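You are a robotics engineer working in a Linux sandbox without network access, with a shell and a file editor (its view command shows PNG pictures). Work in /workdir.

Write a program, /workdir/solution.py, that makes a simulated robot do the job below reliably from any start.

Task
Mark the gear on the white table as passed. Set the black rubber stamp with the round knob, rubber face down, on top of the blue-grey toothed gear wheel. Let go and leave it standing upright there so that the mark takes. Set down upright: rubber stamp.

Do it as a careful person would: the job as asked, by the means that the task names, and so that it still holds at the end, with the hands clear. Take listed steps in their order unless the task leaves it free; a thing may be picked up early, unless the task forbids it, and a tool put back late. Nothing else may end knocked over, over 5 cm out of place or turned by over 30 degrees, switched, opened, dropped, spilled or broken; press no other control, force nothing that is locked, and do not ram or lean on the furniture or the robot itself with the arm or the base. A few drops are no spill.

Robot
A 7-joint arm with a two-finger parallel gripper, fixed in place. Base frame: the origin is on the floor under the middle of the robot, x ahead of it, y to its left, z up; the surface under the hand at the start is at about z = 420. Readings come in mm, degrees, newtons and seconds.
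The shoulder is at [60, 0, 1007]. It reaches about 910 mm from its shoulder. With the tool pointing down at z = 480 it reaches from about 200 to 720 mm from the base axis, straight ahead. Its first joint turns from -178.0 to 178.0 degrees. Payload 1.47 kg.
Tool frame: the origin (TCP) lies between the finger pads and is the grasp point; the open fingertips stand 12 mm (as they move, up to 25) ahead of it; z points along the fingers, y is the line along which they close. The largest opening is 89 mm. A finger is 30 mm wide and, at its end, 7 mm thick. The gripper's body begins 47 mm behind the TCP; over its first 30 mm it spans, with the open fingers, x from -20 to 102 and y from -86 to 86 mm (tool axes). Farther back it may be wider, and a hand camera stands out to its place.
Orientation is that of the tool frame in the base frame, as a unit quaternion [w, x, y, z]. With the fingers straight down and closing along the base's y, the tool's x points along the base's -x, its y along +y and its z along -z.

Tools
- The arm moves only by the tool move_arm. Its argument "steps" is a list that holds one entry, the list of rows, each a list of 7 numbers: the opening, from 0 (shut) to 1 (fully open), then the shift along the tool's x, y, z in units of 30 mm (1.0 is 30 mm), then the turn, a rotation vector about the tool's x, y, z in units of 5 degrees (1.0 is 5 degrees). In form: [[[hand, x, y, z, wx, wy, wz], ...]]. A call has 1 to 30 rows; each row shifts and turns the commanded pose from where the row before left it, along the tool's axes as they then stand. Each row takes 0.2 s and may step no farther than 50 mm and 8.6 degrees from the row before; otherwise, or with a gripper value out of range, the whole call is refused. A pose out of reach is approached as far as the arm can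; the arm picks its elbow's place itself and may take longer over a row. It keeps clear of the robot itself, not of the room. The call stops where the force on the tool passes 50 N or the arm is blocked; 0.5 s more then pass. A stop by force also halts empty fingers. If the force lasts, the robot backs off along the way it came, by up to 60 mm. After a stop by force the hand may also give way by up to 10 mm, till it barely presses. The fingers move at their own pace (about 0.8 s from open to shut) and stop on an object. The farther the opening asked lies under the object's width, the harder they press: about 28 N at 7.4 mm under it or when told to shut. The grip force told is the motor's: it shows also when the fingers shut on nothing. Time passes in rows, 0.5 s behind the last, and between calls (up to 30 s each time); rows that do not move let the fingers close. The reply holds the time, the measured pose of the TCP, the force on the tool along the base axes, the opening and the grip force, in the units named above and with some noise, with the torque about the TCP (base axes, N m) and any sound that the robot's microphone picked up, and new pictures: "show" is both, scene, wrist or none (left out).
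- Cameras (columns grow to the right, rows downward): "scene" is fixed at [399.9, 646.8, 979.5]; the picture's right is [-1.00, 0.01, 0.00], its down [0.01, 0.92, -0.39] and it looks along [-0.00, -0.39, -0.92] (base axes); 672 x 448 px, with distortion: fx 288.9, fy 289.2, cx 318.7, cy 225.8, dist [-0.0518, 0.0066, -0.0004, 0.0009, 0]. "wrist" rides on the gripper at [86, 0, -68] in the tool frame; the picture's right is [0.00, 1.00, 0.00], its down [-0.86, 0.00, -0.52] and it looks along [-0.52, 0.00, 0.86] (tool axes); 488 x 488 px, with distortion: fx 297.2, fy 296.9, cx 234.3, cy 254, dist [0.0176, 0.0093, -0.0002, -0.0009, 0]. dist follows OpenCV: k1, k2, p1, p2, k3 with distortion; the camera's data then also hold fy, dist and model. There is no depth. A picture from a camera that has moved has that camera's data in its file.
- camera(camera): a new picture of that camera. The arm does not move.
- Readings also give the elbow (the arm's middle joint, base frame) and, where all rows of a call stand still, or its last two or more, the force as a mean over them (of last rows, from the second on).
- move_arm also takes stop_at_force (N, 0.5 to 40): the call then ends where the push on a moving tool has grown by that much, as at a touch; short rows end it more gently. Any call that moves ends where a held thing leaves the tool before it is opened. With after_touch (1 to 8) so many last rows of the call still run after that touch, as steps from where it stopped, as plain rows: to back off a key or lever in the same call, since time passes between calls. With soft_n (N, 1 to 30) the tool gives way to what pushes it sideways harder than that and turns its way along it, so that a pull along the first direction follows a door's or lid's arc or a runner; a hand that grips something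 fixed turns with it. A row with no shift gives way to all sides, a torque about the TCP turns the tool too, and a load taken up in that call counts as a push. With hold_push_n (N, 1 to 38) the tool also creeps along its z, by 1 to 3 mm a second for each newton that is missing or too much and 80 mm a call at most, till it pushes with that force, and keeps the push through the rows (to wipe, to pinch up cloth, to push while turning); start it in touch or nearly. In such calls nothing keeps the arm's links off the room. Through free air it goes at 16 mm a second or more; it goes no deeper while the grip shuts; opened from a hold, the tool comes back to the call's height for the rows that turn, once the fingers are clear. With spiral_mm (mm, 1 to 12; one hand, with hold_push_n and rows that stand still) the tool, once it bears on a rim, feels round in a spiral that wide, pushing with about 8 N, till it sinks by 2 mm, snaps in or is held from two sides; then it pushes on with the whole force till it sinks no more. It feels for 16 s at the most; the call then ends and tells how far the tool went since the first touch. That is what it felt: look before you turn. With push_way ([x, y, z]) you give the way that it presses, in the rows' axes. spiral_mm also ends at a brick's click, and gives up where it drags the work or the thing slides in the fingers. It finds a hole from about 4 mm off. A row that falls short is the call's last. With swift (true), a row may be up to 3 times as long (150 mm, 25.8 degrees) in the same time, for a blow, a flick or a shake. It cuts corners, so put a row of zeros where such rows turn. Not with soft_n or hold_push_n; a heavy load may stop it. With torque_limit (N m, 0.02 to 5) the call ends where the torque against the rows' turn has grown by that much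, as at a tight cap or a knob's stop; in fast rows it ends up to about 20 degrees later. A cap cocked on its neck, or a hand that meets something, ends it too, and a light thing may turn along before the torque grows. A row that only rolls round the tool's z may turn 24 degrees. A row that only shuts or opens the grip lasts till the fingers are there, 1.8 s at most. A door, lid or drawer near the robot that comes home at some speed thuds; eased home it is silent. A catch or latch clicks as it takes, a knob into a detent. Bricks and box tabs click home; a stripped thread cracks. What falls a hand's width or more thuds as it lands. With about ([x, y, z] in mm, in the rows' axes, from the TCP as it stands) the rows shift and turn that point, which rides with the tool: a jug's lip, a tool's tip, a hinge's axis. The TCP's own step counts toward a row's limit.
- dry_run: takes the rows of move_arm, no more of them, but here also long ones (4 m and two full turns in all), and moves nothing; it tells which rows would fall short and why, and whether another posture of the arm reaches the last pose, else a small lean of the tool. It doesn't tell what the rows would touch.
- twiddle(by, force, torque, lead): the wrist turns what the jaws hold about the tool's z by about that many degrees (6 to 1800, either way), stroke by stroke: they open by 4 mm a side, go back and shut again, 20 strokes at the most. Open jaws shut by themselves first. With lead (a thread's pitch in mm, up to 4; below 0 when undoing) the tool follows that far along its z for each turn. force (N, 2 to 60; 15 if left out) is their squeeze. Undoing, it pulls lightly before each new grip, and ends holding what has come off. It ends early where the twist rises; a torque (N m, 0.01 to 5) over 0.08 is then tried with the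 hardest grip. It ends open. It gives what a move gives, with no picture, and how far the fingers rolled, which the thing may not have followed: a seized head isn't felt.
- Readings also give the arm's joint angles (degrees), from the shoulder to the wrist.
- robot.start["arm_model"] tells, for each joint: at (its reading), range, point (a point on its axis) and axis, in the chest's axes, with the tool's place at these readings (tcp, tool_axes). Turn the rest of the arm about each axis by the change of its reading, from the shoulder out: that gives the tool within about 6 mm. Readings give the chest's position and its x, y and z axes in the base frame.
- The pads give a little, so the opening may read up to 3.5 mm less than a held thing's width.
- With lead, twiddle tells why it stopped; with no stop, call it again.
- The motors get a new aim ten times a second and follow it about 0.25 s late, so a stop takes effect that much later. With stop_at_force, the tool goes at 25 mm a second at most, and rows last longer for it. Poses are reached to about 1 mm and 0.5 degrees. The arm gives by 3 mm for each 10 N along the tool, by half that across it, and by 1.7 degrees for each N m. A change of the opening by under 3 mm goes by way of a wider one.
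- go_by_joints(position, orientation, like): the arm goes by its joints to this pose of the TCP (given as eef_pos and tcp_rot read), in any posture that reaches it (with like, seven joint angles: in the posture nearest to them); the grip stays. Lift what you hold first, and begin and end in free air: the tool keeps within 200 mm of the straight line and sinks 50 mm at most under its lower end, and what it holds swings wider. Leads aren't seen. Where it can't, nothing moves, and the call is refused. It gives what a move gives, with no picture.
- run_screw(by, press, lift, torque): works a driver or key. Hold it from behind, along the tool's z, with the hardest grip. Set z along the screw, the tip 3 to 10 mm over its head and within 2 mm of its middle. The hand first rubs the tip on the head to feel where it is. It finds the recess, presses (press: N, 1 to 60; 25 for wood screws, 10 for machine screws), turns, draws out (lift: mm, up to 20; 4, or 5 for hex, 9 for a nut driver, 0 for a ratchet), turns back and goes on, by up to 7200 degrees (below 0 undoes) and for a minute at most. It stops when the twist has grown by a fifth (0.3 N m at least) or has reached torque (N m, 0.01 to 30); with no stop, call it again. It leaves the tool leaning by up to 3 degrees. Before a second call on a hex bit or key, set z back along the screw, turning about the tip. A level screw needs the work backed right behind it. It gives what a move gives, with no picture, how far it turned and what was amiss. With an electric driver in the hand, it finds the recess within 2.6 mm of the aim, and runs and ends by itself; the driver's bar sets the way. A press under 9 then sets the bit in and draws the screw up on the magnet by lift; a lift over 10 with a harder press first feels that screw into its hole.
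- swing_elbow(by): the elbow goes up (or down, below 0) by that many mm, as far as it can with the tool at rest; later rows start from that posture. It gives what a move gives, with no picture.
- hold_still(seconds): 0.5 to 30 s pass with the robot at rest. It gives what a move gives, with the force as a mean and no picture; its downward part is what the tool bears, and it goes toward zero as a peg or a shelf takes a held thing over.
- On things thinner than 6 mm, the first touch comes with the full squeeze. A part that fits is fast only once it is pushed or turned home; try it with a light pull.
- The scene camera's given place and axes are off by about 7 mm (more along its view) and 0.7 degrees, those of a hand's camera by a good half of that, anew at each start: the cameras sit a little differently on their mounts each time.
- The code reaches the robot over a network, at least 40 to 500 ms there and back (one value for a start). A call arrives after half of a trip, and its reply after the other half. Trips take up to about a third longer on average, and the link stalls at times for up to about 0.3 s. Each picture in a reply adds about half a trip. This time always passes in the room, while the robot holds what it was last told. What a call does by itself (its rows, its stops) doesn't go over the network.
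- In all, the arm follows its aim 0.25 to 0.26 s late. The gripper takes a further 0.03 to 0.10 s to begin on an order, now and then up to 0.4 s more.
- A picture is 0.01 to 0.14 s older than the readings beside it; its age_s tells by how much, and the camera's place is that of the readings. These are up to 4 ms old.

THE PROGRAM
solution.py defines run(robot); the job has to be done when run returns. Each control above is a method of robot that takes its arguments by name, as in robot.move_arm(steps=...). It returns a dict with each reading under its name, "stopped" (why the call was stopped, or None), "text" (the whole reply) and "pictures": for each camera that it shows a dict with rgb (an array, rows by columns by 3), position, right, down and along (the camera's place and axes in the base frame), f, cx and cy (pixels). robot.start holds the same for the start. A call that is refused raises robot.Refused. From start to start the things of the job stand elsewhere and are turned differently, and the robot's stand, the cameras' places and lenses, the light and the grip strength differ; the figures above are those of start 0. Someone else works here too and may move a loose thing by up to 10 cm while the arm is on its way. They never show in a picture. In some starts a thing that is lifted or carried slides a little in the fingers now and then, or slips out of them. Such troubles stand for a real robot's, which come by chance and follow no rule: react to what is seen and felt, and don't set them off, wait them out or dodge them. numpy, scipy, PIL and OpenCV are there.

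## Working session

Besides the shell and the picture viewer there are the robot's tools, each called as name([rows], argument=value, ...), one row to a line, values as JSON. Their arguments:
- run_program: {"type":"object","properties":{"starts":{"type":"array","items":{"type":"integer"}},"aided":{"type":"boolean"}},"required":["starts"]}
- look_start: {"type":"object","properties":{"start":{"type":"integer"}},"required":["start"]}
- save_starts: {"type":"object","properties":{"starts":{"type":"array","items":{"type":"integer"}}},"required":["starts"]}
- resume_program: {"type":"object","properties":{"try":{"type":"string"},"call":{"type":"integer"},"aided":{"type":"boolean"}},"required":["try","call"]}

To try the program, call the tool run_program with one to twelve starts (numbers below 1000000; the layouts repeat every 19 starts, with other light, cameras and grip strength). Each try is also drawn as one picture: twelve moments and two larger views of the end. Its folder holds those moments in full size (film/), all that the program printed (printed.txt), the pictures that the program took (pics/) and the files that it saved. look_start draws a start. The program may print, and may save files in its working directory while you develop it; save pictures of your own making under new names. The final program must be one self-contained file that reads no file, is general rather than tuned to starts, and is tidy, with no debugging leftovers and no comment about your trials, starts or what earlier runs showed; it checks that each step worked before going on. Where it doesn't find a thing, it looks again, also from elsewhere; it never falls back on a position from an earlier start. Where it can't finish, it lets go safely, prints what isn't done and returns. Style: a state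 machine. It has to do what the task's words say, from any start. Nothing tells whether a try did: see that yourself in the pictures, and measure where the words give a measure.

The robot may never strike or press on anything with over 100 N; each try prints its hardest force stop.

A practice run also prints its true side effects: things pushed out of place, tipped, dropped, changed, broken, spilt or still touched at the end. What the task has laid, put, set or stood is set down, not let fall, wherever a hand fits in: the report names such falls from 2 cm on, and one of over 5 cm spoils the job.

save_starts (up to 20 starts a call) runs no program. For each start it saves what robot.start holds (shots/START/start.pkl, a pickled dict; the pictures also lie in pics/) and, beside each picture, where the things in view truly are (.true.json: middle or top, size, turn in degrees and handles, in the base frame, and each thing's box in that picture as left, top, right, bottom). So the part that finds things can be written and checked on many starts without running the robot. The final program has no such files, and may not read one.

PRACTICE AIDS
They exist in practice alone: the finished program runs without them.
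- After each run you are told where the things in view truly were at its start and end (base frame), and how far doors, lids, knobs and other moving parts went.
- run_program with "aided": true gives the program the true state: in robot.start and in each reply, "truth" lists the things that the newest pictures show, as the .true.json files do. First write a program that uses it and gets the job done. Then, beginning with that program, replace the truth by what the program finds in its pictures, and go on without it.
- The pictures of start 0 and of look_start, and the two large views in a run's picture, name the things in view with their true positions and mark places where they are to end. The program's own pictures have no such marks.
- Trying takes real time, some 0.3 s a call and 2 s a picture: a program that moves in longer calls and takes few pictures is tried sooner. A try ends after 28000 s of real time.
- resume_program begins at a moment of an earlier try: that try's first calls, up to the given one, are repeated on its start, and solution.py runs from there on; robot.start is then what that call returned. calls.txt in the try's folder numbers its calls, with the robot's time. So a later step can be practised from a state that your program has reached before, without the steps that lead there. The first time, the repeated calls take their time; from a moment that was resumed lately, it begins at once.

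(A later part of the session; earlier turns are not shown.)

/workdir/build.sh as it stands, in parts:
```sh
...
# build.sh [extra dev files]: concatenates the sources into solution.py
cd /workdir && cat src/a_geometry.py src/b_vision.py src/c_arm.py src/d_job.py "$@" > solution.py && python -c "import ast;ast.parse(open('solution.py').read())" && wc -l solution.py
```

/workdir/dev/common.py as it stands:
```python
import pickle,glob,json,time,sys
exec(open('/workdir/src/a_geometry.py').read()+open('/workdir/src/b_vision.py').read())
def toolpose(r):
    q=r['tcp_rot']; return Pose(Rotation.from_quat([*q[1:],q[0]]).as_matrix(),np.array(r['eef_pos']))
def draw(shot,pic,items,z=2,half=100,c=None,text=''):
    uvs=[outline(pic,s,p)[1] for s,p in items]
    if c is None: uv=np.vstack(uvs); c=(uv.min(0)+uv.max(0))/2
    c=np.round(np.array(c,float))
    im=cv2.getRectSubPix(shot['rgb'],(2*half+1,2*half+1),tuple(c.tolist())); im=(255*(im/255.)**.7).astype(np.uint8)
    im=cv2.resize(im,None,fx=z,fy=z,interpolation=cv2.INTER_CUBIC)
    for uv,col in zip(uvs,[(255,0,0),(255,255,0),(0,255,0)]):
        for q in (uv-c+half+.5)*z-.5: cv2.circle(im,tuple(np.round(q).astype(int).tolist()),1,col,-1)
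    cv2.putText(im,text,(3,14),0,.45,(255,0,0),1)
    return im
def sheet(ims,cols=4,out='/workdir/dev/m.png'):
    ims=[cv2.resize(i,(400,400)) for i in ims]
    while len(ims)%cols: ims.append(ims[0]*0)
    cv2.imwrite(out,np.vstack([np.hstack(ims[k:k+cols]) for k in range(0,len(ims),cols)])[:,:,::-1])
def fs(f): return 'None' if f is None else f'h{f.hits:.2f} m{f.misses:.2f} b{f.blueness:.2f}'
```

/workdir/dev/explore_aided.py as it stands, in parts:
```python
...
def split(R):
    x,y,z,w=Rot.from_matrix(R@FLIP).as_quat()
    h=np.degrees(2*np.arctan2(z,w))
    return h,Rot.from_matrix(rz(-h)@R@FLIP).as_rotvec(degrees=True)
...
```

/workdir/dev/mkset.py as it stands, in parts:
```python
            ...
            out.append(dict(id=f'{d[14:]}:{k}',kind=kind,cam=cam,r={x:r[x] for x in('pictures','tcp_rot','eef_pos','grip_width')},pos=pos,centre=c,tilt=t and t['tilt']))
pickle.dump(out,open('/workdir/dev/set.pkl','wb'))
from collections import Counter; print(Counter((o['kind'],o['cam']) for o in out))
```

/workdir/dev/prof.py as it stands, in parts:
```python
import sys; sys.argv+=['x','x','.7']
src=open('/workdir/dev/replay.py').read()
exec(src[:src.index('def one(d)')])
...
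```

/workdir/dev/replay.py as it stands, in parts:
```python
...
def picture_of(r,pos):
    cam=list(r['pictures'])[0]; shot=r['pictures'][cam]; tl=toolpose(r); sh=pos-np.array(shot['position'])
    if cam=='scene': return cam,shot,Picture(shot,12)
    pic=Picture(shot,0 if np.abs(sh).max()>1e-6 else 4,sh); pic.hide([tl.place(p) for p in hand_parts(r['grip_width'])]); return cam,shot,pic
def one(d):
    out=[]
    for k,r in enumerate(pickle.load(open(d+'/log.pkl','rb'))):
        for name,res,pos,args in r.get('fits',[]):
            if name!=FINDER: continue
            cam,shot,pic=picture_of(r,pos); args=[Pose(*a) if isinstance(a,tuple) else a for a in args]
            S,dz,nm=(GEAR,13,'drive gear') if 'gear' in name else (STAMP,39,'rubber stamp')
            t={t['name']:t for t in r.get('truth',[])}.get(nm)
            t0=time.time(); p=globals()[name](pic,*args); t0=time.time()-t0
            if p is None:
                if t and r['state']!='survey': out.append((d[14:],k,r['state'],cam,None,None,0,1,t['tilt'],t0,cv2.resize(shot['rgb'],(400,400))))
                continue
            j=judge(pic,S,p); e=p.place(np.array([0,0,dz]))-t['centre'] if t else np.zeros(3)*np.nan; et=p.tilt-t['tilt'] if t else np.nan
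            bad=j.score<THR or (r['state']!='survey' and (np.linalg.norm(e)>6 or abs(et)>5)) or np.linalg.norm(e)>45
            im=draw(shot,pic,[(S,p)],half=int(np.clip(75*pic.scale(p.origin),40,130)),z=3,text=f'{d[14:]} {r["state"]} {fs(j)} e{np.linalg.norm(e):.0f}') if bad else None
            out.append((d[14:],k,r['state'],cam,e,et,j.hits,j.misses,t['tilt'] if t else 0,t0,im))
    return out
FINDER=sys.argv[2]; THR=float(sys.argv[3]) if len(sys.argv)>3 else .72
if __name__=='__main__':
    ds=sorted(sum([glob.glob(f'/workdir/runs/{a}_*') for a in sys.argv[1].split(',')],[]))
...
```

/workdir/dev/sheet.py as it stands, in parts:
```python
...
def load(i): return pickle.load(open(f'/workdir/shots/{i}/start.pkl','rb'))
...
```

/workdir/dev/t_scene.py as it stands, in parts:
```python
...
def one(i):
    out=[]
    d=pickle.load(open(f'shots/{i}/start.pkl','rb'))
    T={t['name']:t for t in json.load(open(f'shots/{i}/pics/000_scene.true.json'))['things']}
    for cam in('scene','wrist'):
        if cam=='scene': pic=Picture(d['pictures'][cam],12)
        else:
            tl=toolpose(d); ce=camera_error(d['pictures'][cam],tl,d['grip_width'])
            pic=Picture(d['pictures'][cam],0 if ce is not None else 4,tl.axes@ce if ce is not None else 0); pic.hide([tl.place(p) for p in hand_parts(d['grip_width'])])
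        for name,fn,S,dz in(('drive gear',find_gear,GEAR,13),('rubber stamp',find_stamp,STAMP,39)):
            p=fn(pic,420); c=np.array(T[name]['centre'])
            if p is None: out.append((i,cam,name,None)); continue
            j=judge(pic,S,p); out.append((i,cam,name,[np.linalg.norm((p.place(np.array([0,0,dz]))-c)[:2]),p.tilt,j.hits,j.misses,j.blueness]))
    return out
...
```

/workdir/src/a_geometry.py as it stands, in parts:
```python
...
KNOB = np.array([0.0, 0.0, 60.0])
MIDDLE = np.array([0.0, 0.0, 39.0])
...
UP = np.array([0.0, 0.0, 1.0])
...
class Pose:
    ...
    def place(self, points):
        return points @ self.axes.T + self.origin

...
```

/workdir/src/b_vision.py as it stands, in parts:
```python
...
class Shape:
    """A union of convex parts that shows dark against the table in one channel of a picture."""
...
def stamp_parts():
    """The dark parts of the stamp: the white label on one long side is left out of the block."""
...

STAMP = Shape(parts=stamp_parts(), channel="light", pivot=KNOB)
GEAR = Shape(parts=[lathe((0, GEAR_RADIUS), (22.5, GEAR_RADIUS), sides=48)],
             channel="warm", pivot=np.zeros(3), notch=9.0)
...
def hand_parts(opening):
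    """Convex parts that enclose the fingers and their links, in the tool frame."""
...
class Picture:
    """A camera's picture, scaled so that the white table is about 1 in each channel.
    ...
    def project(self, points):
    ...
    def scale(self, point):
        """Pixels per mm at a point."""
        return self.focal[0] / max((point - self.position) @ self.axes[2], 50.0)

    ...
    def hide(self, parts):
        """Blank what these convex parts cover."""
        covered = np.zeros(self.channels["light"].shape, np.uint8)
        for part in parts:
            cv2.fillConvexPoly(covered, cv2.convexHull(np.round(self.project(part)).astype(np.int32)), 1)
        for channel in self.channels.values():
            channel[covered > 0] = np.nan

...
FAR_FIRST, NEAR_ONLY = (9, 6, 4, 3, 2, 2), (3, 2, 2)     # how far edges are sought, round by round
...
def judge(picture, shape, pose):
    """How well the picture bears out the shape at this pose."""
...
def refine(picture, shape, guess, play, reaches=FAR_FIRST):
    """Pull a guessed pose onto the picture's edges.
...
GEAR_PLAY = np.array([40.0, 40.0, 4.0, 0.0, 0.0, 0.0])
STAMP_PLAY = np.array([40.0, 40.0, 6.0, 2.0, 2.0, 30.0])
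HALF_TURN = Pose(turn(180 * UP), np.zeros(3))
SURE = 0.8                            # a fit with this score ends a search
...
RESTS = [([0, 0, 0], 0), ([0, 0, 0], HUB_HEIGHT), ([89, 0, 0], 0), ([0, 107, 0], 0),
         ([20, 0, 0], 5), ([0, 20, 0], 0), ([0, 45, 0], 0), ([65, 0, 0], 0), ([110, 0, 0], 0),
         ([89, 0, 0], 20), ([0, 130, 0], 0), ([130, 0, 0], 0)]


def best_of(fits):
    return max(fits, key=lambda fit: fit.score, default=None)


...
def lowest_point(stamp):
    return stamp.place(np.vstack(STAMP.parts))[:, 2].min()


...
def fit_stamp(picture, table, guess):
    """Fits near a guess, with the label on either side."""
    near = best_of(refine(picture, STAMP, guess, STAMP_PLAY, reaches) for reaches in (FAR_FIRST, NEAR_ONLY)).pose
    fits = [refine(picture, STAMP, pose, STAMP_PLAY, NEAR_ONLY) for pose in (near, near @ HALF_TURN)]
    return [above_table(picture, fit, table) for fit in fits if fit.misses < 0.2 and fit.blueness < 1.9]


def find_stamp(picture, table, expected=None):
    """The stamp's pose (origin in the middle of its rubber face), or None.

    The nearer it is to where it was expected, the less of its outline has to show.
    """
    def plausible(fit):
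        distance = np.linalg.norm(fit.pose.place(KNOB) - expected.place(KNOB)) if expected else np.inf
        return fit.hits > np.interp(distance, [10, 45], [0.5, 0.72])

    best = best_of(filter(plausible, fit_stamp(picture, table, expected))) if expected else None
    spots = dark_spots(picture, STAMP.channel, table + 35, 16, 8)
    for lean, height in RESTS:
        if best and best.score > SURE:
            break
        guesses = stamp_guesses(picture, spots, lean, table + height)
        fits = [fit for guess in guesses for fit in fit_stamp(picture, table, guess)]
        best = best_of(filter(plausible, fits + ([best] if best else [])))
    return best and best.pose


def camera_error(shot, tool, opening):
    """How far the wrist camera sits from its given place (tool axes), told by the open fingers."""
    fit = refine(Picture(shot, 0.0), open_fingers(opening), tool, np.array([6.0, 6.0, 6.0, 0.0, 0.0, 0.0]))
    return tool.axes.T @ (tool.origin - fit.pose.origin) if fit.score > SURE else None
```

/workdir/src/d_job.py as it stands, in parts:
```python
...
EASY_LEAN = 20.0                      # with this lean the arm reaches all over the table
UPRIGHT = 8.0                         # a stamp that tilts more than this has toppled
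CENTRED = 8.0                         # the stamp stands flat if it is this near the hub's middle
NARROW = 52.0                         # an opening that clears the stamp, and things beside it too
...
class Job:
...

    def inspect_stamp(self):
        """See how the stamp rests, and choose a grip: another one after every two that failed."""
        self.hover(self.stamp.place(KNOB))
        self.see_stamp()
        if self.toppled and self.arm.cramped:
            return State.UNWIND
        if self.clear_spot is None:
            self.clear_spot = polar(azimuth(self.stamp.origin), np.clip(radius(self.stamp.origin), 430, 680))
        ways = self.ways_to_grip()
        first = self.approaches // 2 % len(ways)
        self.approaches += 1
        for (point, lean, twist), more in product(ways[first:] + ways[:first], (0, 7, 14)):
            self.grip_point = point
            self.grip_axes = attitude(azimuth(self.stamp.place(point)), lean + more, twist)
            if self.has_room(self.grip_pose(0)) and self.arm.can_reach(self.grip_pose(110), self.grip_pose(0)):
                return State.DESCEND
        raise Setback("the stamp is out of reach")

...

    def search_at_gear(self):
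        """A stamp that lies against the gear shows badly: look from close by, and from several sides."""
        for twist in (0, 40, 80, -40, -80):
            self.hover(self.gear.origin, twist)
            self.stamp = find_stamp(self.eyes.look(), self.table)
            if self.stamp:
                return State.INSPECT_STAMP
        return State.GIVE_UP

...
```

run_program(starts=[1028,1046,1052,1053,1054,1055,1056,1057,1058,1059,1060,1061], aided=true)

```text
start 1028: the program ran to its end; ended at 3160 s after 869 calls; force stops 0; side effects: stamp tipped; rubber stamp was let fall 3 cm into its place; picture: runs/035_start1028/film.png
truly, at the start (base frame, mm): rubber stamp middle [506.0, 295.0, 459.0], turned 74.0 degrees; drive gear middle [148.0, 514.0, 433.0], turned -15.0 degrees
truly, at the end (base frame, mm): rubber stamp middle [209.0, 504.0, 448.0], turned -96.0 degrees; drive gear middle [148.0, 514.0, 433.0], turned -15.0 degrees; ink pad middle [519.0, 490.0, 428.0], turned 45.0 degrees
t was seen
INSPECT_STAMP: the arm does not reach that far
INSPECT_STAMP: the stamp is not where it was seen
INSPECT_STAMP: the stamp is not where it was seen
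INSPECT_STAMP: the stamp is not where it was seen
INSPECT_STAMP: the stamp is not where it was seen
INSPECT_STAMP: the stamp is not where it was seen
INSPECT_STAMP: the stamp is not where it was seen
INSPECT_STAMP: the stamp is not where it was seen
DESCEND: the stamp is not where it was seen
INSPECT_STAMP: the arm does not reach that far
INSPECT_STAMP: the stamp is not where it was seen
INSPECT_STAMP: the stamp is not where it was seen
INSPECT_STAMP: the stamp is not where it was seen
INSPECT_STAMP: the stamp is not where it was seen
INSPECT_STAMP: the stamp is not where it was seen
INSPECT_STAMP: the stamp is not where it was seen
INSPECT_STAMP: the stamp is not where it was seen
INSPECT_STAMP: the stamp is not where it was seen
DESCEND: the stamp is not where it was seen
INSPECT_GEAR: the arm does not reach that far
INSPECT_STAMP: the stamp is not where it was seen
INSPECT_STAMP: the stamp is not where it was seen
INSPECT_STAMP: the stamp is not where it was seen
INSPECT_STAMP: the stamp is not where it was seen
INSPECT_STAMP: the stamp is not where it was seen
INSPECT_STAMP: the stamp is not where it was seen
INSPECT_STAMP: the stamp is not where it was seen
INSPECT_STAMP: the stamp is not where it was seen
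INSPECT_STAMP: the stamp is not where it was seen
INSPECT_STAMP: the stamp is not where it was seen
INSPECT_STAMP: the stamp is not where it was seen
INSPECT_STAMP: the arm does not reach that far
INSPECT_STAMP: the stamp is not where it was seen
INSPECT_STAMP: the stamp is not where it was seen
INSPECT_STAMP: the stamp is not where it was seen
INSPECT_STAMP: the stamp is not where it was seen
INSPECT_STAMP: the stamp is not where it was seen
INSPECT_STAMP: the stamp is not where it was seen
INSPECT_STAMP: the stamp is not where it was seen
INSPECT_STAMP: the stamp is not where it was seen
INSPECT_STAMP: the stamp is not where it was seen
INSPECT_GEAR: the arm does not reach that far
INSPECT_STAMP: the stamp is not where it was seen
INSPECT_STAMP: the stamp is not where it was seen
INSPECT_STAMP: the stamp is not where it was seen
INSPECT_STAMP: the stamp is not where it was seen
INSPECT_STAMP: the stamp is not where it was seen
INSPECT_STAMP: the stamp is not where it was seen
INSPECT_STAMP: the stamp is not where it was seen
Not done: the stamp could not be seen to stand upright on the gear.

start 1046: the program ran to its end; ended at 181 s after 81 calls; force stops 0; side effects: none; picture: runs/035_start1046/film.png
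truly, at the start (base frame, mm): rubber stamp middle [417.0, -141.0, 459.0], turned 66.0 degrees; drive gear middle [674.0, 17.0, 433.0], turned 13.0 degrees; ink pad middle [550.0, -184.0, 428.0], turned 0.0 degrees
truly, at the end (base frame, mm): rubber stamp middle [673.0, 18.0, 485.0], turned 88.0 degrees; drive gear middle [674.0, 17.0, 433.0], turned 13.0 degrees; ink pad middle [550.0, -184.0, 428.0], turned 0.0 degrees
CARRY: dev lay
Done: the stamp stands upright on the gear.

start 1052: the program ran to its end; ended at 86 s after 44 calls; force stops 0; side effects: none; picture: runs/035_start1052/film.png
truly, at the start (base frame, mm): rubber stamp middle [274.0, 263.0, 459.0], turned 21.0 degrees; drive gear middle [173.0, 530.0, 433.0], turned -88.0 degrees
truly, at the end (base frame, mm): rubber stamp middle [173.0, 528.0, 485.0], turned 60.0 degrees; drive gear middle [173.0, 530.0, 433.0], turned -88.0 degrees
CARRY: dev drop
Done: the stamp stands upright on the gear.

start 1053: the program ran to its end; ended at 263 s after 127 calls; force stops 0; side effects: none; picture: runs/035_start1053/film.png
truly, at the start (base frame, mm): rubber stamp middle [530.0, -26.0, 459.0], turned -49.0 degrees; drive gear middle [441.0, 321.0, 433.0], turned 87.0 degrees
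truly, at the end (base frame, mm): rubber stamp middle [441.0, 321.0, 485.0], turned 127.0 degrees; drive gear middle [441.0, 321.0, 433.0], turned 87.0 degrees; ink pad middle [715.0, 275.0, 428.0], turned 45.0 degrees
CARRY: dev lay
DESCEND: stopped in row 6: the force on the tool changed by as much as was asked; the commanded pose now lies on the row's line, as far along as the tool got
DESCEND: stopped in row 6: the force on the tool changed by as much as was asked; the commanded pose now lies on the row's line, as far along as the tool got
Done: the stamp stands upright on the gear.

start 1054: the program ran to its end; ended at 261 s after 135 calls; force stops 0; side effects: none; picture: runs/035_start1054/film.png
truly, at the start (base frame, mm): rubber stamp middle [474.0, 336.0, 459.0], turned 123.0 degrees; drive gear middle [462.0, 519.0, 433.0], turned 1.0 degrees
truly, at the end (base frame, mm): rubber stamp middle [462.0, 515.0, 485.0], turned 132.0 degrees; drive gear middle [462.0, 519.0, 433.0], turned 1.0 degrees; ink pad middle [716.0, 404.0, 428.0], turned 45.0 degrees
CARRY: the arm does not reach that far
ALIGN: the gear is not under the stamp
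CARRY: the stamp has slipped out of the fingers
Done: the stamp stands upright on the gear.

start 1055: the program ran to its end; ended at 197 s after 87 calls; force stops 0; side effects: none; picture: runs/035_start1055/film.png
truly, at the start (base frame, mm): rubber stamp middle [375.0, -9.0, 459.0], turned -125.0 degrees; drive gear middle [565.0, 149.0, 433.0], turned 60.0 degrees
truly, at the end (base frame, mm): rubber stamp middle [564.0, 148.0, 485.0], turned -69.0 degrees; drive gear middle [565.0, 149.0, 433.0], turned 60.0 degrees; ink pad middle [700.0, 34.0, 428.0], turned 0.0 degrees
CARRY: dev lay
Done: the stamp stands upright on the gear.

start 1056: the program ran to its end; ended at 193 s after 87 calls; force stops 0; side effects: none; picture: runs/035_start1056/film.png
truly, at the start (base frame, mm): rubber stamp middle [384.0, 235.0, 459.0], turned -66.0 degrees; drive gear middle [268.0, 548.0, 433.0], turned 157.0 degrees
truly, at the end (base frame, mm): rubber stamp middle [269.0, 549.0, 485.0], turned 156.0 degrees; drive gear middle [268.0, 548.0, 433.0], turned 157.0 degrees; ink pad middle [476.0, 447.0, 428.0], turned 45.0 degrees
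CARRY: dev lay
DESCEND: the stamp has moved
Done: the stamp stands upright on the gear.

start 1057: the program ran to its end; ended at 200 s after 115 calls; force stops 0; side effects: none; picture: runs/035_start1057/film.png
truly, at the start (base frame, mm): rubber stamp middle [549.0, 186.0, 459.0], turned -28.0 degrees; drive gear middle [373.0, 280.0, 433.0], turned -74.0 degrees; ink pad middle [613.0, 377.0, 428.0], turned 45.0 degrees
truly, at the end (base frame, mm): rubber stamp middle [370.0, 279.0, 485.0], turned 135.0 degrees; drive gear middle [371.0, 279.0, 433.0], turned -74.0 degrees; ink pad middle [613.0, 377.0, 428.0], turned 45.0 degrees
CARRY: dev lay
DESCEND: stopped in row 6: the force on the tool changed by as much as was asked; the commanded pose now lies on the row's line, as far along as the tool got
DESCEND: stopped in row 6: the force on the tool changed by as much as was asked; the commanded pose now lies on the row's line, as far along as the tool got
SET_ASIDE: the stamp has slipped out of the fingers
Done: the stamp stands upright on the gear.

start 1058: the program ran to its end; ended at 75 s after 44 calls; force stops 0; side effects: none; picture: runs/035_start1058/film.png
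truly, at the start (base frame, mm): rubber stamp middle [318.0, 379.0, 459.0], turned -168.0 degrees; drive gear middle [297.0, 604.0, 433.0], turned 40.0 degrees; ink pad middle [623.0, 523.0, 428.0], turned 45.0 degrees
truly, at the end (base frame, mm): rubber stamp middle [296.0, 604.0, 485.0], turned -159.0 degrees; drive gear middle [297.0, 604.0, 433.0], turned 40.0 degrees
CARRY: dev drop
Done: the stamp stands upright on the gear.

start 1059: the program ran to its end; ended at 230 s after 135 calls; force stops 0; side effects: none; picture: runs/035_start1059/film.png
truly, at the start (base frame, mm): rubber stamp middle [689.0, 225.0, 459.0], turned -112.0 degrees; drive gear middle [342.0, 445.0, 433.0], turned -10.0 degrees; ink pad middle [639.0, 422.0, 428.0], turned 45.0 degrees
truly, at the end (base frame, mm): rubber stamp middle [340.0, 444.0, 485.0], turned -46.0 degrees; drive gear middle [342.0, 445.0, 433.0], turned -10.0 degrees; ink pad middle [639.0, 422.0, 428.0], turned 45.0 degrees
CARRY: the stamp has slipped out of the fingers
TIP_UP: the grip does not loosen as it should
SET_ASIDE: the stamp has slipped out of the fingers
Done: the stamp stands upright on the gear.

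start 1060: the program ran to its end; ended at 64 s after 43 calls; force stops 0; side effects: none; picture: runs/035_start1060/film.png
truly, at the start (base frame, mm): rubber stamp middle [491.0, 278.0, 459.0], turned -155.0 degrees; drive gear middle [219.0, 578.0, 433.0], turned -80.0 degrees
truly, at the end (base frame, mm): rubber stamp middle [219.0, 579.0, 485.0], turned -117.0 degrees; drive gear middle [219.0, 578.0, 433.0], turned -80.0 degrees
CARRY: dev drop
Done: the stamp stands upright on the gear.

start 1061: the program ran to its end; ended at 260 s after 74 calls; force stops 0; side effects: stamp tipped; picture: runs/035_start1061/film.png
truly, at the start (base frame, mm): rubber stamp middle [713.0, 154.0, 459.0], turned -75.0 degrees; drive gear middle [284.0, 366.0, 433.0], turned -87.0 degrees
truly, at the end (base frame, mm): rubber stamp middle [318.0, 356.0, 458.0], turned -28.0 degrees; drive gear middle [284.0, 366.0, 433.0], turned -86.0 degrees
CARRY: the arm does not reach that far
CARRY: the stamp has slipped out of the fingers
INSPECT_STAMP: the stamp is not where it was seen
The stamp does not show in any wide view.
Not done: the stamp could not be seen to stand upright on the gear.
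```

```bash
cd /workdir && export OMP_NUM_THREADS=1 && grep -n "find_\|^[A-Z!]" runs/035_start1028/trace.txt | sed -n 14,75p | grep -v "None\|RECOVER" | cut -c1-120; echo; sed -n 24,50p runs/035_start1061/trace.txt | cut -c1-200 | sed "s/F \[[^]]*\]//; s/('G'.*//"; cat > /tmp/t6.py <<'EOF'
import sys; sys.argv+=['x','x','1']
src=open('/workdir/dev/replay.py').read()
exec(src[:src.index('def one(d)')])
ims=[]
for d,states,N in (('035_start1061',('inspect_stamp','search_at_gear'),7),('035_start1028',('inspect_stamp','search_at_gear','descend'),11)):
    L=pickle.load(open(f'/workdir/runs/{d}/log.pkl','rb')); n=0
    for k,r in enumerate(L):
        for name,res,pos,args in r.get('fits',[]):
            t={t['name']:t for t in r.get('truth',[])}.get('rubber stamp')
            if name!='find_stamp' or r['state'] not in states or not t or t['tilt']<8 or n>=N: continue
            n+=1; cam,shot,pic=picture_of(r,pos); c=np.array(t['centre'])
            ims.append(draw(shot,pic,[(STAMP,Pose(*res))] if res else [],c=pic.project(c),half=int(np.clip(90*pic.scale(c),40,200)),z=3,text=f"{d[9:]}:{k} {r['state']} t{t['tilt']}"))
sheet(ims[:16])
EOF
python /tmp/t6.py
```

```text
32:DEV LAY at 0.12 [76. -9.  0.] side 1 twist -103
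41:INSPECT_STAMP
45:!! Setback('the stamp is not where it was seen')
50:SURVEY
58:       find_stamp [188.3 499.4 457.5] yaw -97 tilt 18.6 h0.77 m0.01 b0.25 5.4s 
59:INSPECT_GEAR
62:       find_gear [147.8 514.2 432.8] yaw -0 tilt 0.0 h0.78 m0.09 b1.53 0.3s 
63:INSPECT_STAMP
67:!! Setback('the stamp is not where it was seen')
72:SURVEY
85:       find_stamp [188.1 499.3 457.4] yaw -97 tilt 18.6 h0.77 m0.01 b0.25 5.3s 
86:INSPECT_GEAR
90:       find_gear [147.6 514.3 433.1] yaw -0 tilt 0.0 h0.79 m0.11 b1.60 0.1s 
91:INSPECT_STAMP
95:!! Setback('the stamp is not where it was seen')
100:SURVEY
108:       find_stamp [188.2 499.5 457.8] yaw 83 tilt 18.4 h0.74 m0.00 b0.25 5.4s 
109:INSPECT_GEAR
112:       find_gear [147.7 514.3 432.8] yaw 0 tilt 0.0 h0.77 m0.10 b1.61 0.1s 
113:INSPECT_STAMP
117:!! Setback('the stamp is not where it was seen')
122:SURVEY
135:       find_stamp [187.9 499.4 458.3] yaw -97 tilt 18.7 h0.76 m0.00 b0.25 5.2s 
136:INSPECT_GEAR
140:       find_gear [147.6 513.9 432.7] yaw -0 tilt 0.0 h0.78 m0.10 b1.63 0.1s 
141:INSPECT_STAMP
145:!! Setback('the stamp is not where it was seen')
150:SURVEY
158:       find_stamp [188.3 499.5 457.5] yaw -97 tilt 18.6 h0.76 m0.00 b0.25 4.9s 
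159:INSPECT_GEAR
162:       find_gear [147.8 514.3 432.7] yaw -0 tilt 0.0 h0.77 m0.12 b1.61 0.1s 
163:INSPECT_STAMP
167:!! Setback('the stamp is not where it was seen')
172:SURVEY

   24.3 4 n [713 154 526] w 31.4 27.6  q [14 80 -1 72  1 11  2] ('S', [713.0, 154.0, 503.0], -75.0, 0) 
   25.9 4 n [606 130 531] w 31.4 27.9  q [14 68  0 92  1 21  1] ('S', [599.0, 128.0, 509.0], -72.0, 16) 
   27.9 6 n [606 131 530] w 31.4 28.0  q [ 13  79   1 106   2 -48  -1] ('S', [616.0, 133.0, 508.0], -72.0, 26) 
   31.3 14 n [601 128 475] w 30.8 27.8  q [ 13  91   1  96   2 -50  -1] ('S', [609.0, 131.0, 460.0], -71.0, 29) 
   33.1 6 n [594 130 445] w 30.8 27.7  q [15 82 -1 80  4 18 -1] ('S', [614.0, 141.0, 446.0], -59.0, 78) 
   34.9 6 n [584 126 491] w 30.8 28.1  q [15 73 -1 90  4 19 -1] ('S', [604.0, 137.0, 491.0], -58.0, 77) 
UNWIND
   36.8 6 n [584 126 599] w 30.8 28.6  q [ 15  54  -2 104   3  23  -1] ('S', [604.0, 136.0, 599.0], -59.0, 74) 
   37.8 2 n [548 118 600] w 30.8 28.2  q [ 15  50  -1 113   4  19  -1] ('S', [567.0, 128.0, 600.0], -59.0, 74) 
   joints 38.6 [548. 118. 600.] [ 15.  50.  -1. 114.   4.  16.  -1.] None
RECOVER
   39.6 2 n [548 118 600] w 30.8 27.7  q [ 16  50  -2 114   4  16  -1] ('S', [568.0, 128.0, 600.0], -59.0, 75) 
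LIFT
   40.4 1 n [548 118 600] w 30.8 27.4  q [ 16  50  -2 114   4  16  -1] ('S', [567.0, 128.0, 600.0], -59.0, 75) 
CARRY
   45.4 26 n [344 335 541] w 0.0 19.2  q [ 52  59   0 129   4 -22   4] ('S', [318.0, 356.0, 458.0], -28.0, 78) 
!! Setback('the stamp has slipped out of the fingers')
RECOVER
   46.4 2 n [346 333 541] w 0.0 18.7  q [ 52  59   0 129   4 -22   4] ('S', [318.0, 356.0, 458.0], -28.0, 78) 
   48.2 3 n [346 333 541] w 52.0 0.0  q [ 52  59   0 129   4 -22   4] ('S', [318.0, 356.0, 458.0], -28.0, 78) 
   49.5 3 n [346 333 600] w 52.0 0.0  q [ 52  47  -1 136   4 -18   3] ('S', [318.0, 356.0, 458.0], -28.0, 78) 
   51.1 3 n [346 333 600] w 88.7 0.1  q [ 52  47  -1 136   4 -17   3] ('S', [318.0, 356.0, 458.0], -28.0, 78) 
INSPECT_STAMP
   52.1 2 n [347 334 600] w 88.7 0.0  q [ 50  45   0 128   3   7   3] ('S', [318.0, 356.0, 458.0], -28.0, 78) 
   52.9 1 w [347 334 600] w 88.7 0.1  q [ 50  45   0 128   3   7   3] ('S', [318.0, 356.0, 458.0], -28.0, 78) 
       find_stamp None 5.7s
!! Setback('the stamp is not where it was seen')
```

View /workdir/dev/m.png

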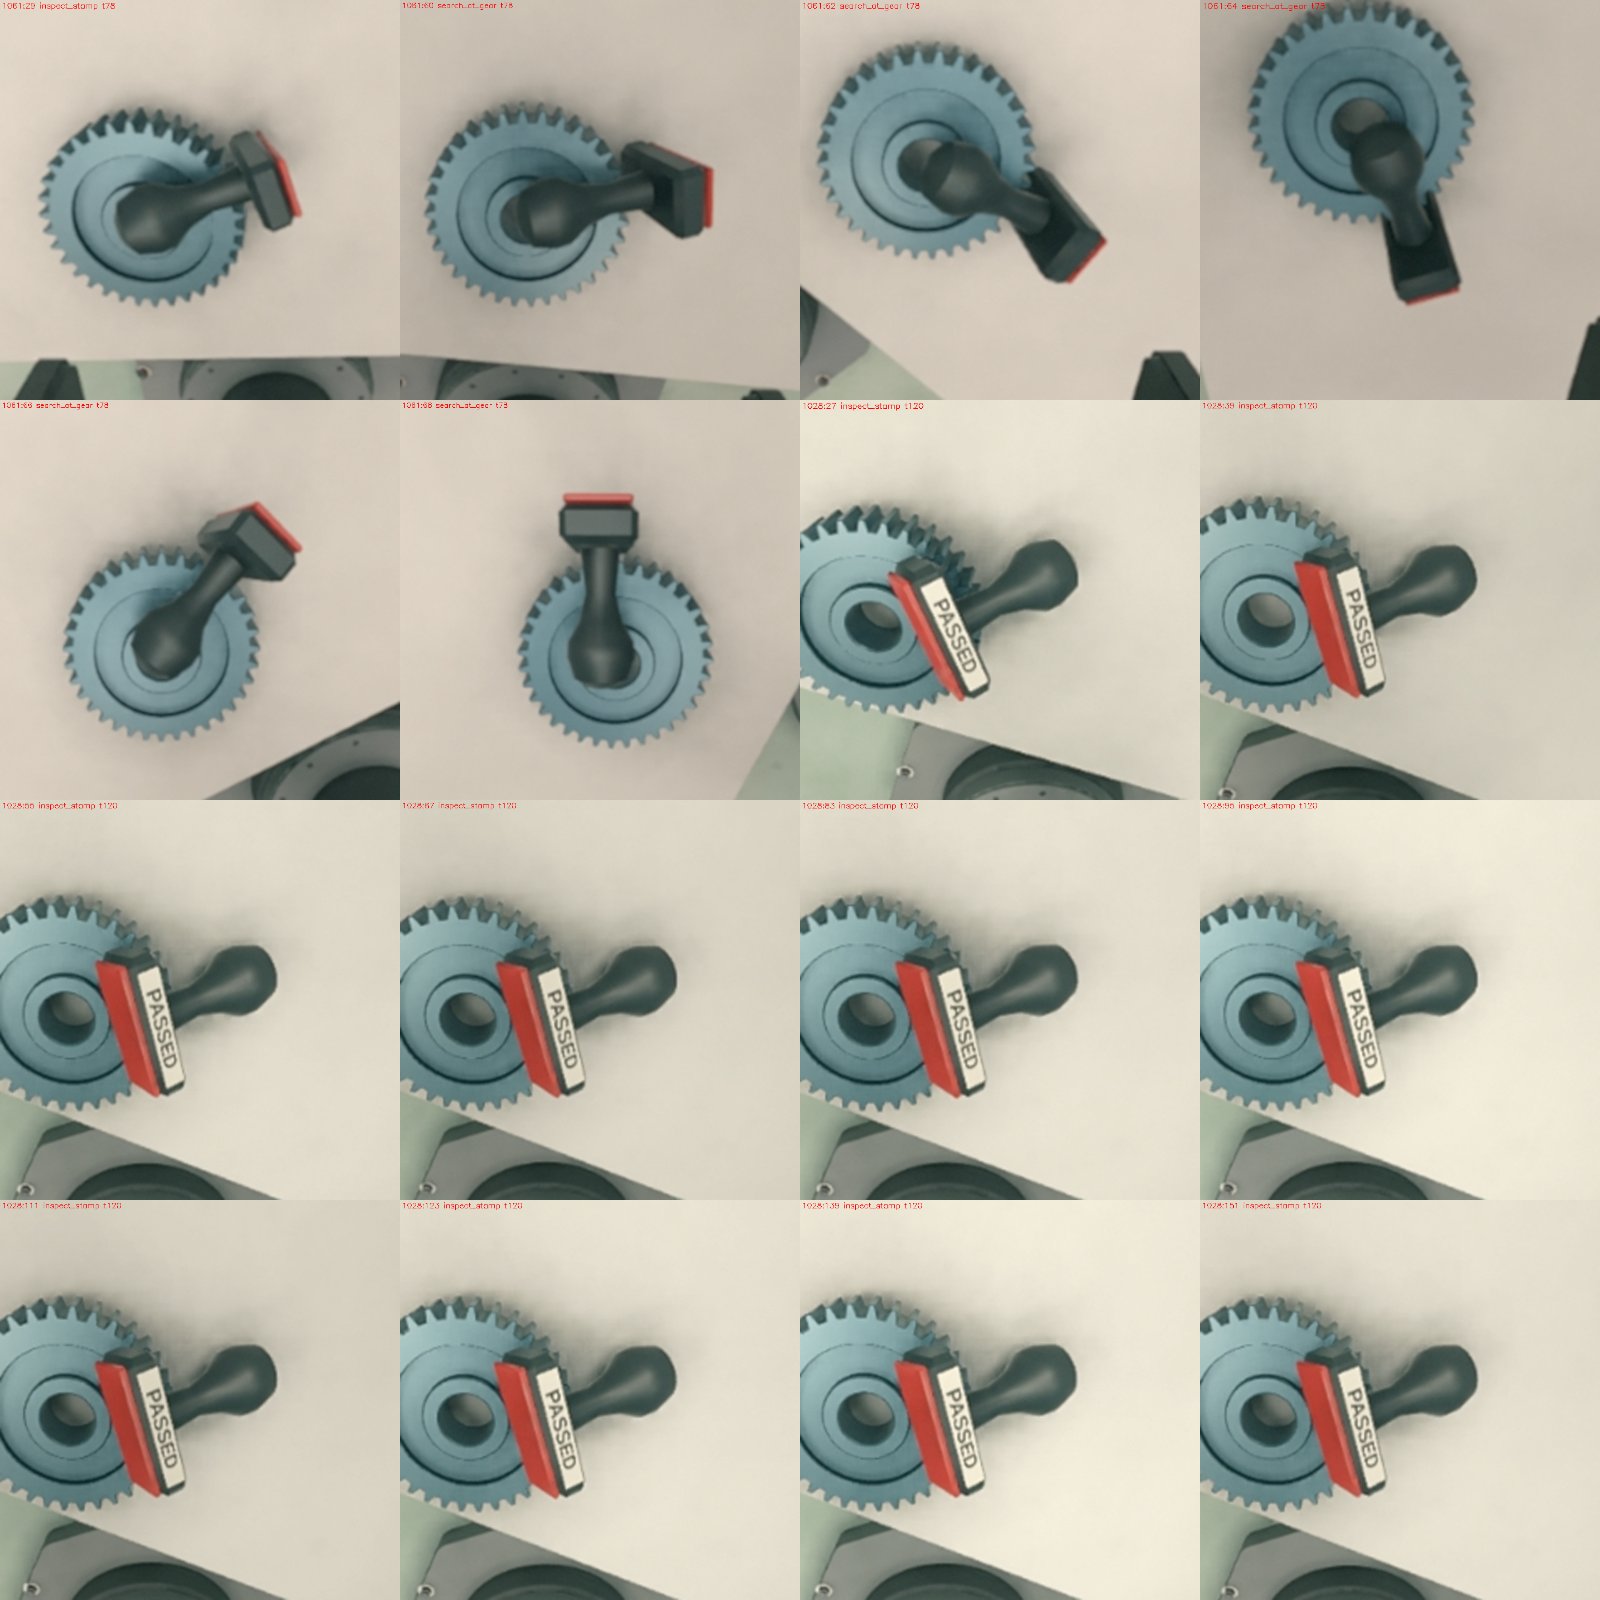

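```bash
cd /workdir && export OMP_NUM_THREADS=1 && python dev/mkset.py 023,025,028,033,034,035 && cat > dev/t_var.py <<'EOF'
import sys; var=sys.argv[1]; kinds=sys.argv[2].split(','); sys.argv=sys.argv[:1]+['x','x','1']
src=open('/workdir/dev/replay.py').read()
exec(src[:src.index('def one(d)')])
from dataclasses import replace
if 'R' in var: RESTS+= [([0,78,0],0),([120,0,0],0),([0,89,0],20)]
if 'L' in var: STAMP=replace(STAMP,trusted=lambda p:(p[:,1]<11)|(p[:,2]<12.9)|(p[:,2]>14.4)|(np.abs(p[:,0])>26))
if 'P' in var:
    _fs=fit_stamp; _P=STAMP_PLAY.copy()
    def fit_stamp(picture,table,guess):
        STAMP_PLAY[3:5]=2 if guess.tilt<8 else float(os.environ.get('PLAY',8))
        return _fs(picture,table,guess)
import os
def one(o):
    cam,shot,pic=picture_of(o['r'],o['pos']); t=time.time(); p=find_stamp(pic,420.); t=time.time()-t
    e=None if p is None or o['centre'] is None else np.linalg.norm(p.place(39*UP)-o['centre'])
    ok=(p is None) if o['kind']=='absent' else (e is not None and e<(12 if cam=='wrist' else 35) and abs(p.tilt-o['tilt'])<15)
    return o['id'],o['kind'],cam,ok,p is not None,e,t,(p and o['tilt'] is not None and abs(p.tilt-o['tilt']))
if __name__=='__main__':
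    S=[o for o in pickle.load(open('/workdir/dev/set.pkl','rb')) if o['kind'] in kinds]
    with Pool(4) as P: res=P.map(one,S,1)
    print('==',var)
    for k in sorted({r[1:3] for r in res}):
        v=[r for r in res if r[1:3]==k]; g=[r for r in v if r[3] and r[4]]
        print(k,len(v),'ok',sum(r[3] for r in v),'wrong',sum(not r[3] and r[4] for r in v),'t %.1f'%np.mean([r[6] for r in v]), g and (np.percentile([r[5] for r in g],[50,90]).round(1),np.percentile([r[7] for r in g],[50,90]).round(1)))
    print([r[0][9:]+('!' if r[4] else '') for r in res if not r[3]],flush=True)
EOF
(for v in 0 P L RP RPL; do python dev/t_var.py $v toppled; done > /tmp/var.txt 2>&1 &) ; sleep 560; cat /tmp/var.txt
```

```text
Counter({('toppled', 'wrist'): 119, ('upright', 'wrist'): 46, ('absent', 'wrist'): 44, ('toppled', 'scene'): 9, ('upright', 'scene'): 8, ('absent', 'scene'): 2})
== 0
('toppled', 'scene') 9 ok 3 wrong 3 t 8.0 (array([15.6, 18.4]), array([0.3, 7.7]))
('toppled', 'wrist') 119 ok 98 wrong 0 t 6.5 (array([2. , 3.4]), array([1.6, 3.5]))
['1011:30', '1011:33', '1027:29!', '1028:27', '1028:34', '1028:92', '1028:213', '1028:27', '1028:34', '1028:35!', '1028:263', '1046:37', '1046:39', '1046:46', '1028:27', '1028:34', '1028:35!', '1028:39', '1028:44', '1061:29', '1061:33', '1061:37', '1061:60', '1061:62', '1061:64', '1061:66', '1061:68']
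== P
('toppled', 'scene') 9 ok 4 wrong 2 t 7.4 (array([14.4, 15.3]), array([0.9, 6.5]))
('toppled', 'wrist') 119 ok 102 wrong 3 t 5.7 (array([2. , 3.2]), array([3.2, 5.7]))
['1011:30', '1011:33', '1028:27', '1028:34', '1028:92', '1028:213', '1028:34!', '1028:35!', '1046:37', '1046:46', '1028:27', '1028:34!', '1028:35!', '1028:44', '1054:79!', '1061:29', '1061:33', '1061:37', '1061:60', '1061:62', '1061:66', '1061:68']
```

```bash
sleep 570; cat /tmp/var.txt | tail -n +9
```

```text
== L
('toppled', 'scene') 9 ok 2 wrong 4 t 8.7 (array([13.8, 14.6]), array([0.2, 0.3]))
('toppled', 'wrist') 119 ok 103 wrong 0 t 5.5 (array([2. , 3.6]), array([0.9, 3.5]))
['1011:30', '1011:33', '1027:29!', '1028:27', '1028:35', '1028:92', '1028:213', '1028:35!', '1046:37', '1046:39', '1046:46', '1028:27', '1028:35!', '1028:44', '1055:27', '1061:29', '1061:33!', '1061:37', '1061:60', '1061:62', '1061:64', '1061:66', '1061:68']
== RP
('toppled', 'scene') 9 ok 6 wrong 2 t 8.7 (array([14.4, 20.4]), array([0.9, 5.9]))
('toppled', 'wrist') 119 ok 108 wrong 3 t 6.5 (array([2. , 3.2]), array([2.7, 5.7]))
['1011:30', '1011:33', '1028:27', '1028:34', '1028:92', '1028:213', '1028:34!', '1028:35!', '1046:46', '1028:27', '1028:34!', '1028:35!', '1028:44', '1054:79!']
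== RPL
('toppled', 'scene') 9 ok 3 wrong 5 t 9.5 (array([14.5, 15.2]), array([1.3, 1.4]))
('toppled', 'wrist') 119 ok 116 wrong 0 t 5.3 (array([2.1, 3.6]), array([1.7, 3.8]))
['1011:30', '1011:33!', '1028:35', '1028:213', '1028:35!', '1046:37!', '1028:35!', '1028:44', '1061:33!']
```

```bash
cd /workdir && export OMP_NUM_THREADS=1 && python - <<'EOF'
p='src/b_vision.py'; s=open(p).read()
def rep(old,new):
    global s
    assert s.count(old)==1,old; s=s.replace(old,new)
rep('''STAMP = Shape(parts=stamp_parts(), channel="light", pivot=KNOB)
''','''def off_label_frame(points):
    """The frame above the label is too thin to show a clear edge."""
    x, y, z = points.T
    return ~((np.abs(x) < 26) & (y > 11) & (z > 12.9) & (z < 14.4))


STAMP = Shape(parts=stamp_parts(), channel="light", pivot=KNOB, trusted=off_label_frame)
''')
rep('''STAMP_PLAY = np.array([40.0, 40.0, 6.0, 2.0, 2.0, 30.0])
''','''UPRIGHT_PLAY = np.array([40.0, 40.0, 6.0, 2.0, 2.0, 30.0])
TOPPLED_PLAY = np.array([40.0, 40.0, 6.0, 8.0, 8.0, 30.0])
UPRIGHT = 8.0                         # a stamp that tilts more than this has toppled
''')
rep('''         ([20, 0, 0], 5), ([0, 20, 0], 0), ([0, 45, 0], 0), ([65, 0, 0], 0), ([110, 0, 0], 0),
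         ([89, 0, 0], 20), ([0, 130, 0], 0), ([130, 0, 0], 0)]
''','''         ([20, 0, 0], 5), ([65, 0, 0], 0), ([110, 0, 0], 0), ([120, 0, 0], 0), ([130, 0, 0], 0),
         ([0, 20, 0], 0), ([0, 45, 0], 0), ([0, 78, 0], 0), ([0, 130, 0], 0), ([89, 0, 0], 20)]
''')
rep('''    near = best_of(refine(picture, STAMP, guess, STAMP_PLAY, reaches) for reaches in (FAR_FIRST, NEAR_ONLY)).pose
    fits = [refine(picture, STAMP, pose, STAMP_PLAY, NEAR_ONLY) for pose in (near, near @ HALF_TURN)]
''','''    play = TOPPLED_PLAY if guess.tilt > UPRIGHT else UPRIGHT_PLAY
    near = best_of(refine(picture, STAMP, guess, play, reaches) for reaches in (FAR_FIRST, NEAR_ONLY)).pose
    fits = [refine(picture, STAMP, pose, play, NEAR_ONLY) for pose in (near, near @ HALF_TURN)]
''')
open(p,'w').write(s)
p='src/d_job.py'; s=open(p).read()
rep('''UPRIGHT = 8.0                         # a stamp that tilts more than this has toppled
''','')
open(p,'w').write(s)
EOF
head -8 dev/common.py; (python dev/t_var.py 0 absent,upright; python dev/t_scene.py) > /tmp/var2.txt 2>&1 & sleep 575; cat /tmp/var2.txt
```

```text
import pickle,glob,json,time,sys
exec(open('/workdir/src/a_geometry.py').read()+open('/workdir/src/b_vision.py').read())
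def toolpose(r):
    q=r['tcp_rot']; return Pose(Rotation.from_quat([*q[1:],q[0]]).as_matrix(),np.array(r['eef_pos']))
def draw(shot,pic,items,z=2,half=100,c=None,text=''):
    uvs=[outline(pic,s,p)[1] for s,p in items]
    if c is None: uv=np.vstack(uvs); c=(uv.min(0)+uv.max(0))/2
    c=np.round(np.array(c,float))
== 0
('absent', 'scene') 2 ok 0 wrong 2 t 13.1 []
('absent', 'wrist') 44 ok 43 wrong 1 t 14.3 []
('upright', 'scene') 8 ok 8 wrong 0 t 0.6 (array([11.6, 16.5]), array([0.6, 0.9]))
('upright', 'wrist') 46 ok 45 wrong 0 t 1.2 (array([1.5, 3.5]), array([0.5, 1.1]))
['1031:29!', '1038:96!', '1046:42!', '1050:184']
BAD 0 wrist rubber stamp [327.29 128.3    0.88   0.04   1.08]
BAD 36 wrist rubber stamp [208.37  80.28   0.73   0.     1.04]
('scene', 'drive gear') 59
[[ 1.1   3.3  12.7  27.36 43.54]
 [ 0.    0.    0.    0.    0.  ]
 [ 0.75  1.    1.    1.    1.  ]
 [ 0.    0.    0.    0.    0.16]
 [ 1.3   1.46  1.69  1.92  2.32]]
('scene', 'rubber stamp') 59
[[ 1.48  3.03 11.58 21.5  33.32]
 [ 0.05  0.16  0.36  0.93  1.6 ]
 [ 0.84  0.94  1.    1.    1.  ]
 [ 0.    0.    0.    0.    0.06]
 [ 1.15  1.21  1.32  1.42  1.49]]
('wrist', 'rubber stamp') 42
[[0.14 0.55 2.14 4.33 5.26]
 [0.11 0.22 0.52 0.98 1.45]
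 [0.75 0.89 0.99 1.   1.  ]
 [0.   0.   0.   0.01 0.04]
 [1.2  1.26 1.36 1.44 1.56]]
('wrist', 'drive gear') 24
[[0.18 1.01 2.78 4.23 5.37]
 [0.   0.   0.   0.   0.  ]
 [0.71 0.84 1.   1.   1.  ]
 [0.   0.   0.   0.   0.  ]
 [1.47 1.5  1.65 1.89 2.01]]
```

```bash
cd /workdir && export OMP_NUM_THREADS=1 && cat > /tmp/t7.py <<'EOF'
import sys; sys.argv+=['x','x','1']
src=open('/workdir/dev/replay.py').read()
exec(src[:src.index('def one(d)')])
ims=[]
def show(name,shot,pic):
    p=find_stamp(pic,420.)
    if p is None: ims.append(cv2.resize(shot['rgb'],(400,400))); print(name,None); return
    j=judge(pic,STAMP,p); print(name,p.place(MIDDLE).round(),round(p.tilt),fs(j),round(lowest_point(p)),round(pic.scale(p.origin),2))
    ims.append(draw(shot,pic,[(STAMP,p)],half=int(np.clip(100*pic.scale(p.origin),40,130)),z=3,text=name))
for o in pickle.load(open('/workdir/dev/set.pkl','rb')):
    if o['id'][9:] in('1031:29','1038:96','1046:42','1050:184') and o['kind']!='toppled':
        cam,shot,pic=picture_of(o['r'],o['pos']); show(o['id'],shot,pic)
for i in (0,36):
    d=pickle.load(open(f'shots/{i}/start.pkl','rb')); cam='wrist'
    tl=toolpose(d); ce=camera_error(d['pictures'][cam],tl,d['grip_width'])
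    pic=Picture(d['pictures'][cam],0 if ce is not None else 4,tl.axes@ce if ce is not None else 0); pic.hide([tl.place(p) for p in hand_parts(d['grip_width'])])
    show(str(i),d['pictures'][cam],pic)
sheet(ims)
EOF
python /tmp/t7.py
```

```text
033_start1031:29 [485. 449. 457.] 132 h0.86 m0.00 b1.12 425 0.74
033_start1038:96 [541. 375. 457.] 135 h0.75 m0.00 b1.07 424 0.96
034_start1046:42 [ -27. -617.  441.] 106 h0.73 m0.00 b1.30 418 0.27
034_start1050:184 None
0 [573. 478. 449.] 128 h0.88 m0.04 b1.08 418 0.98
36 [841.   2. 459.] 80 h0.73 m0.00 b1.04 423 0.59
```

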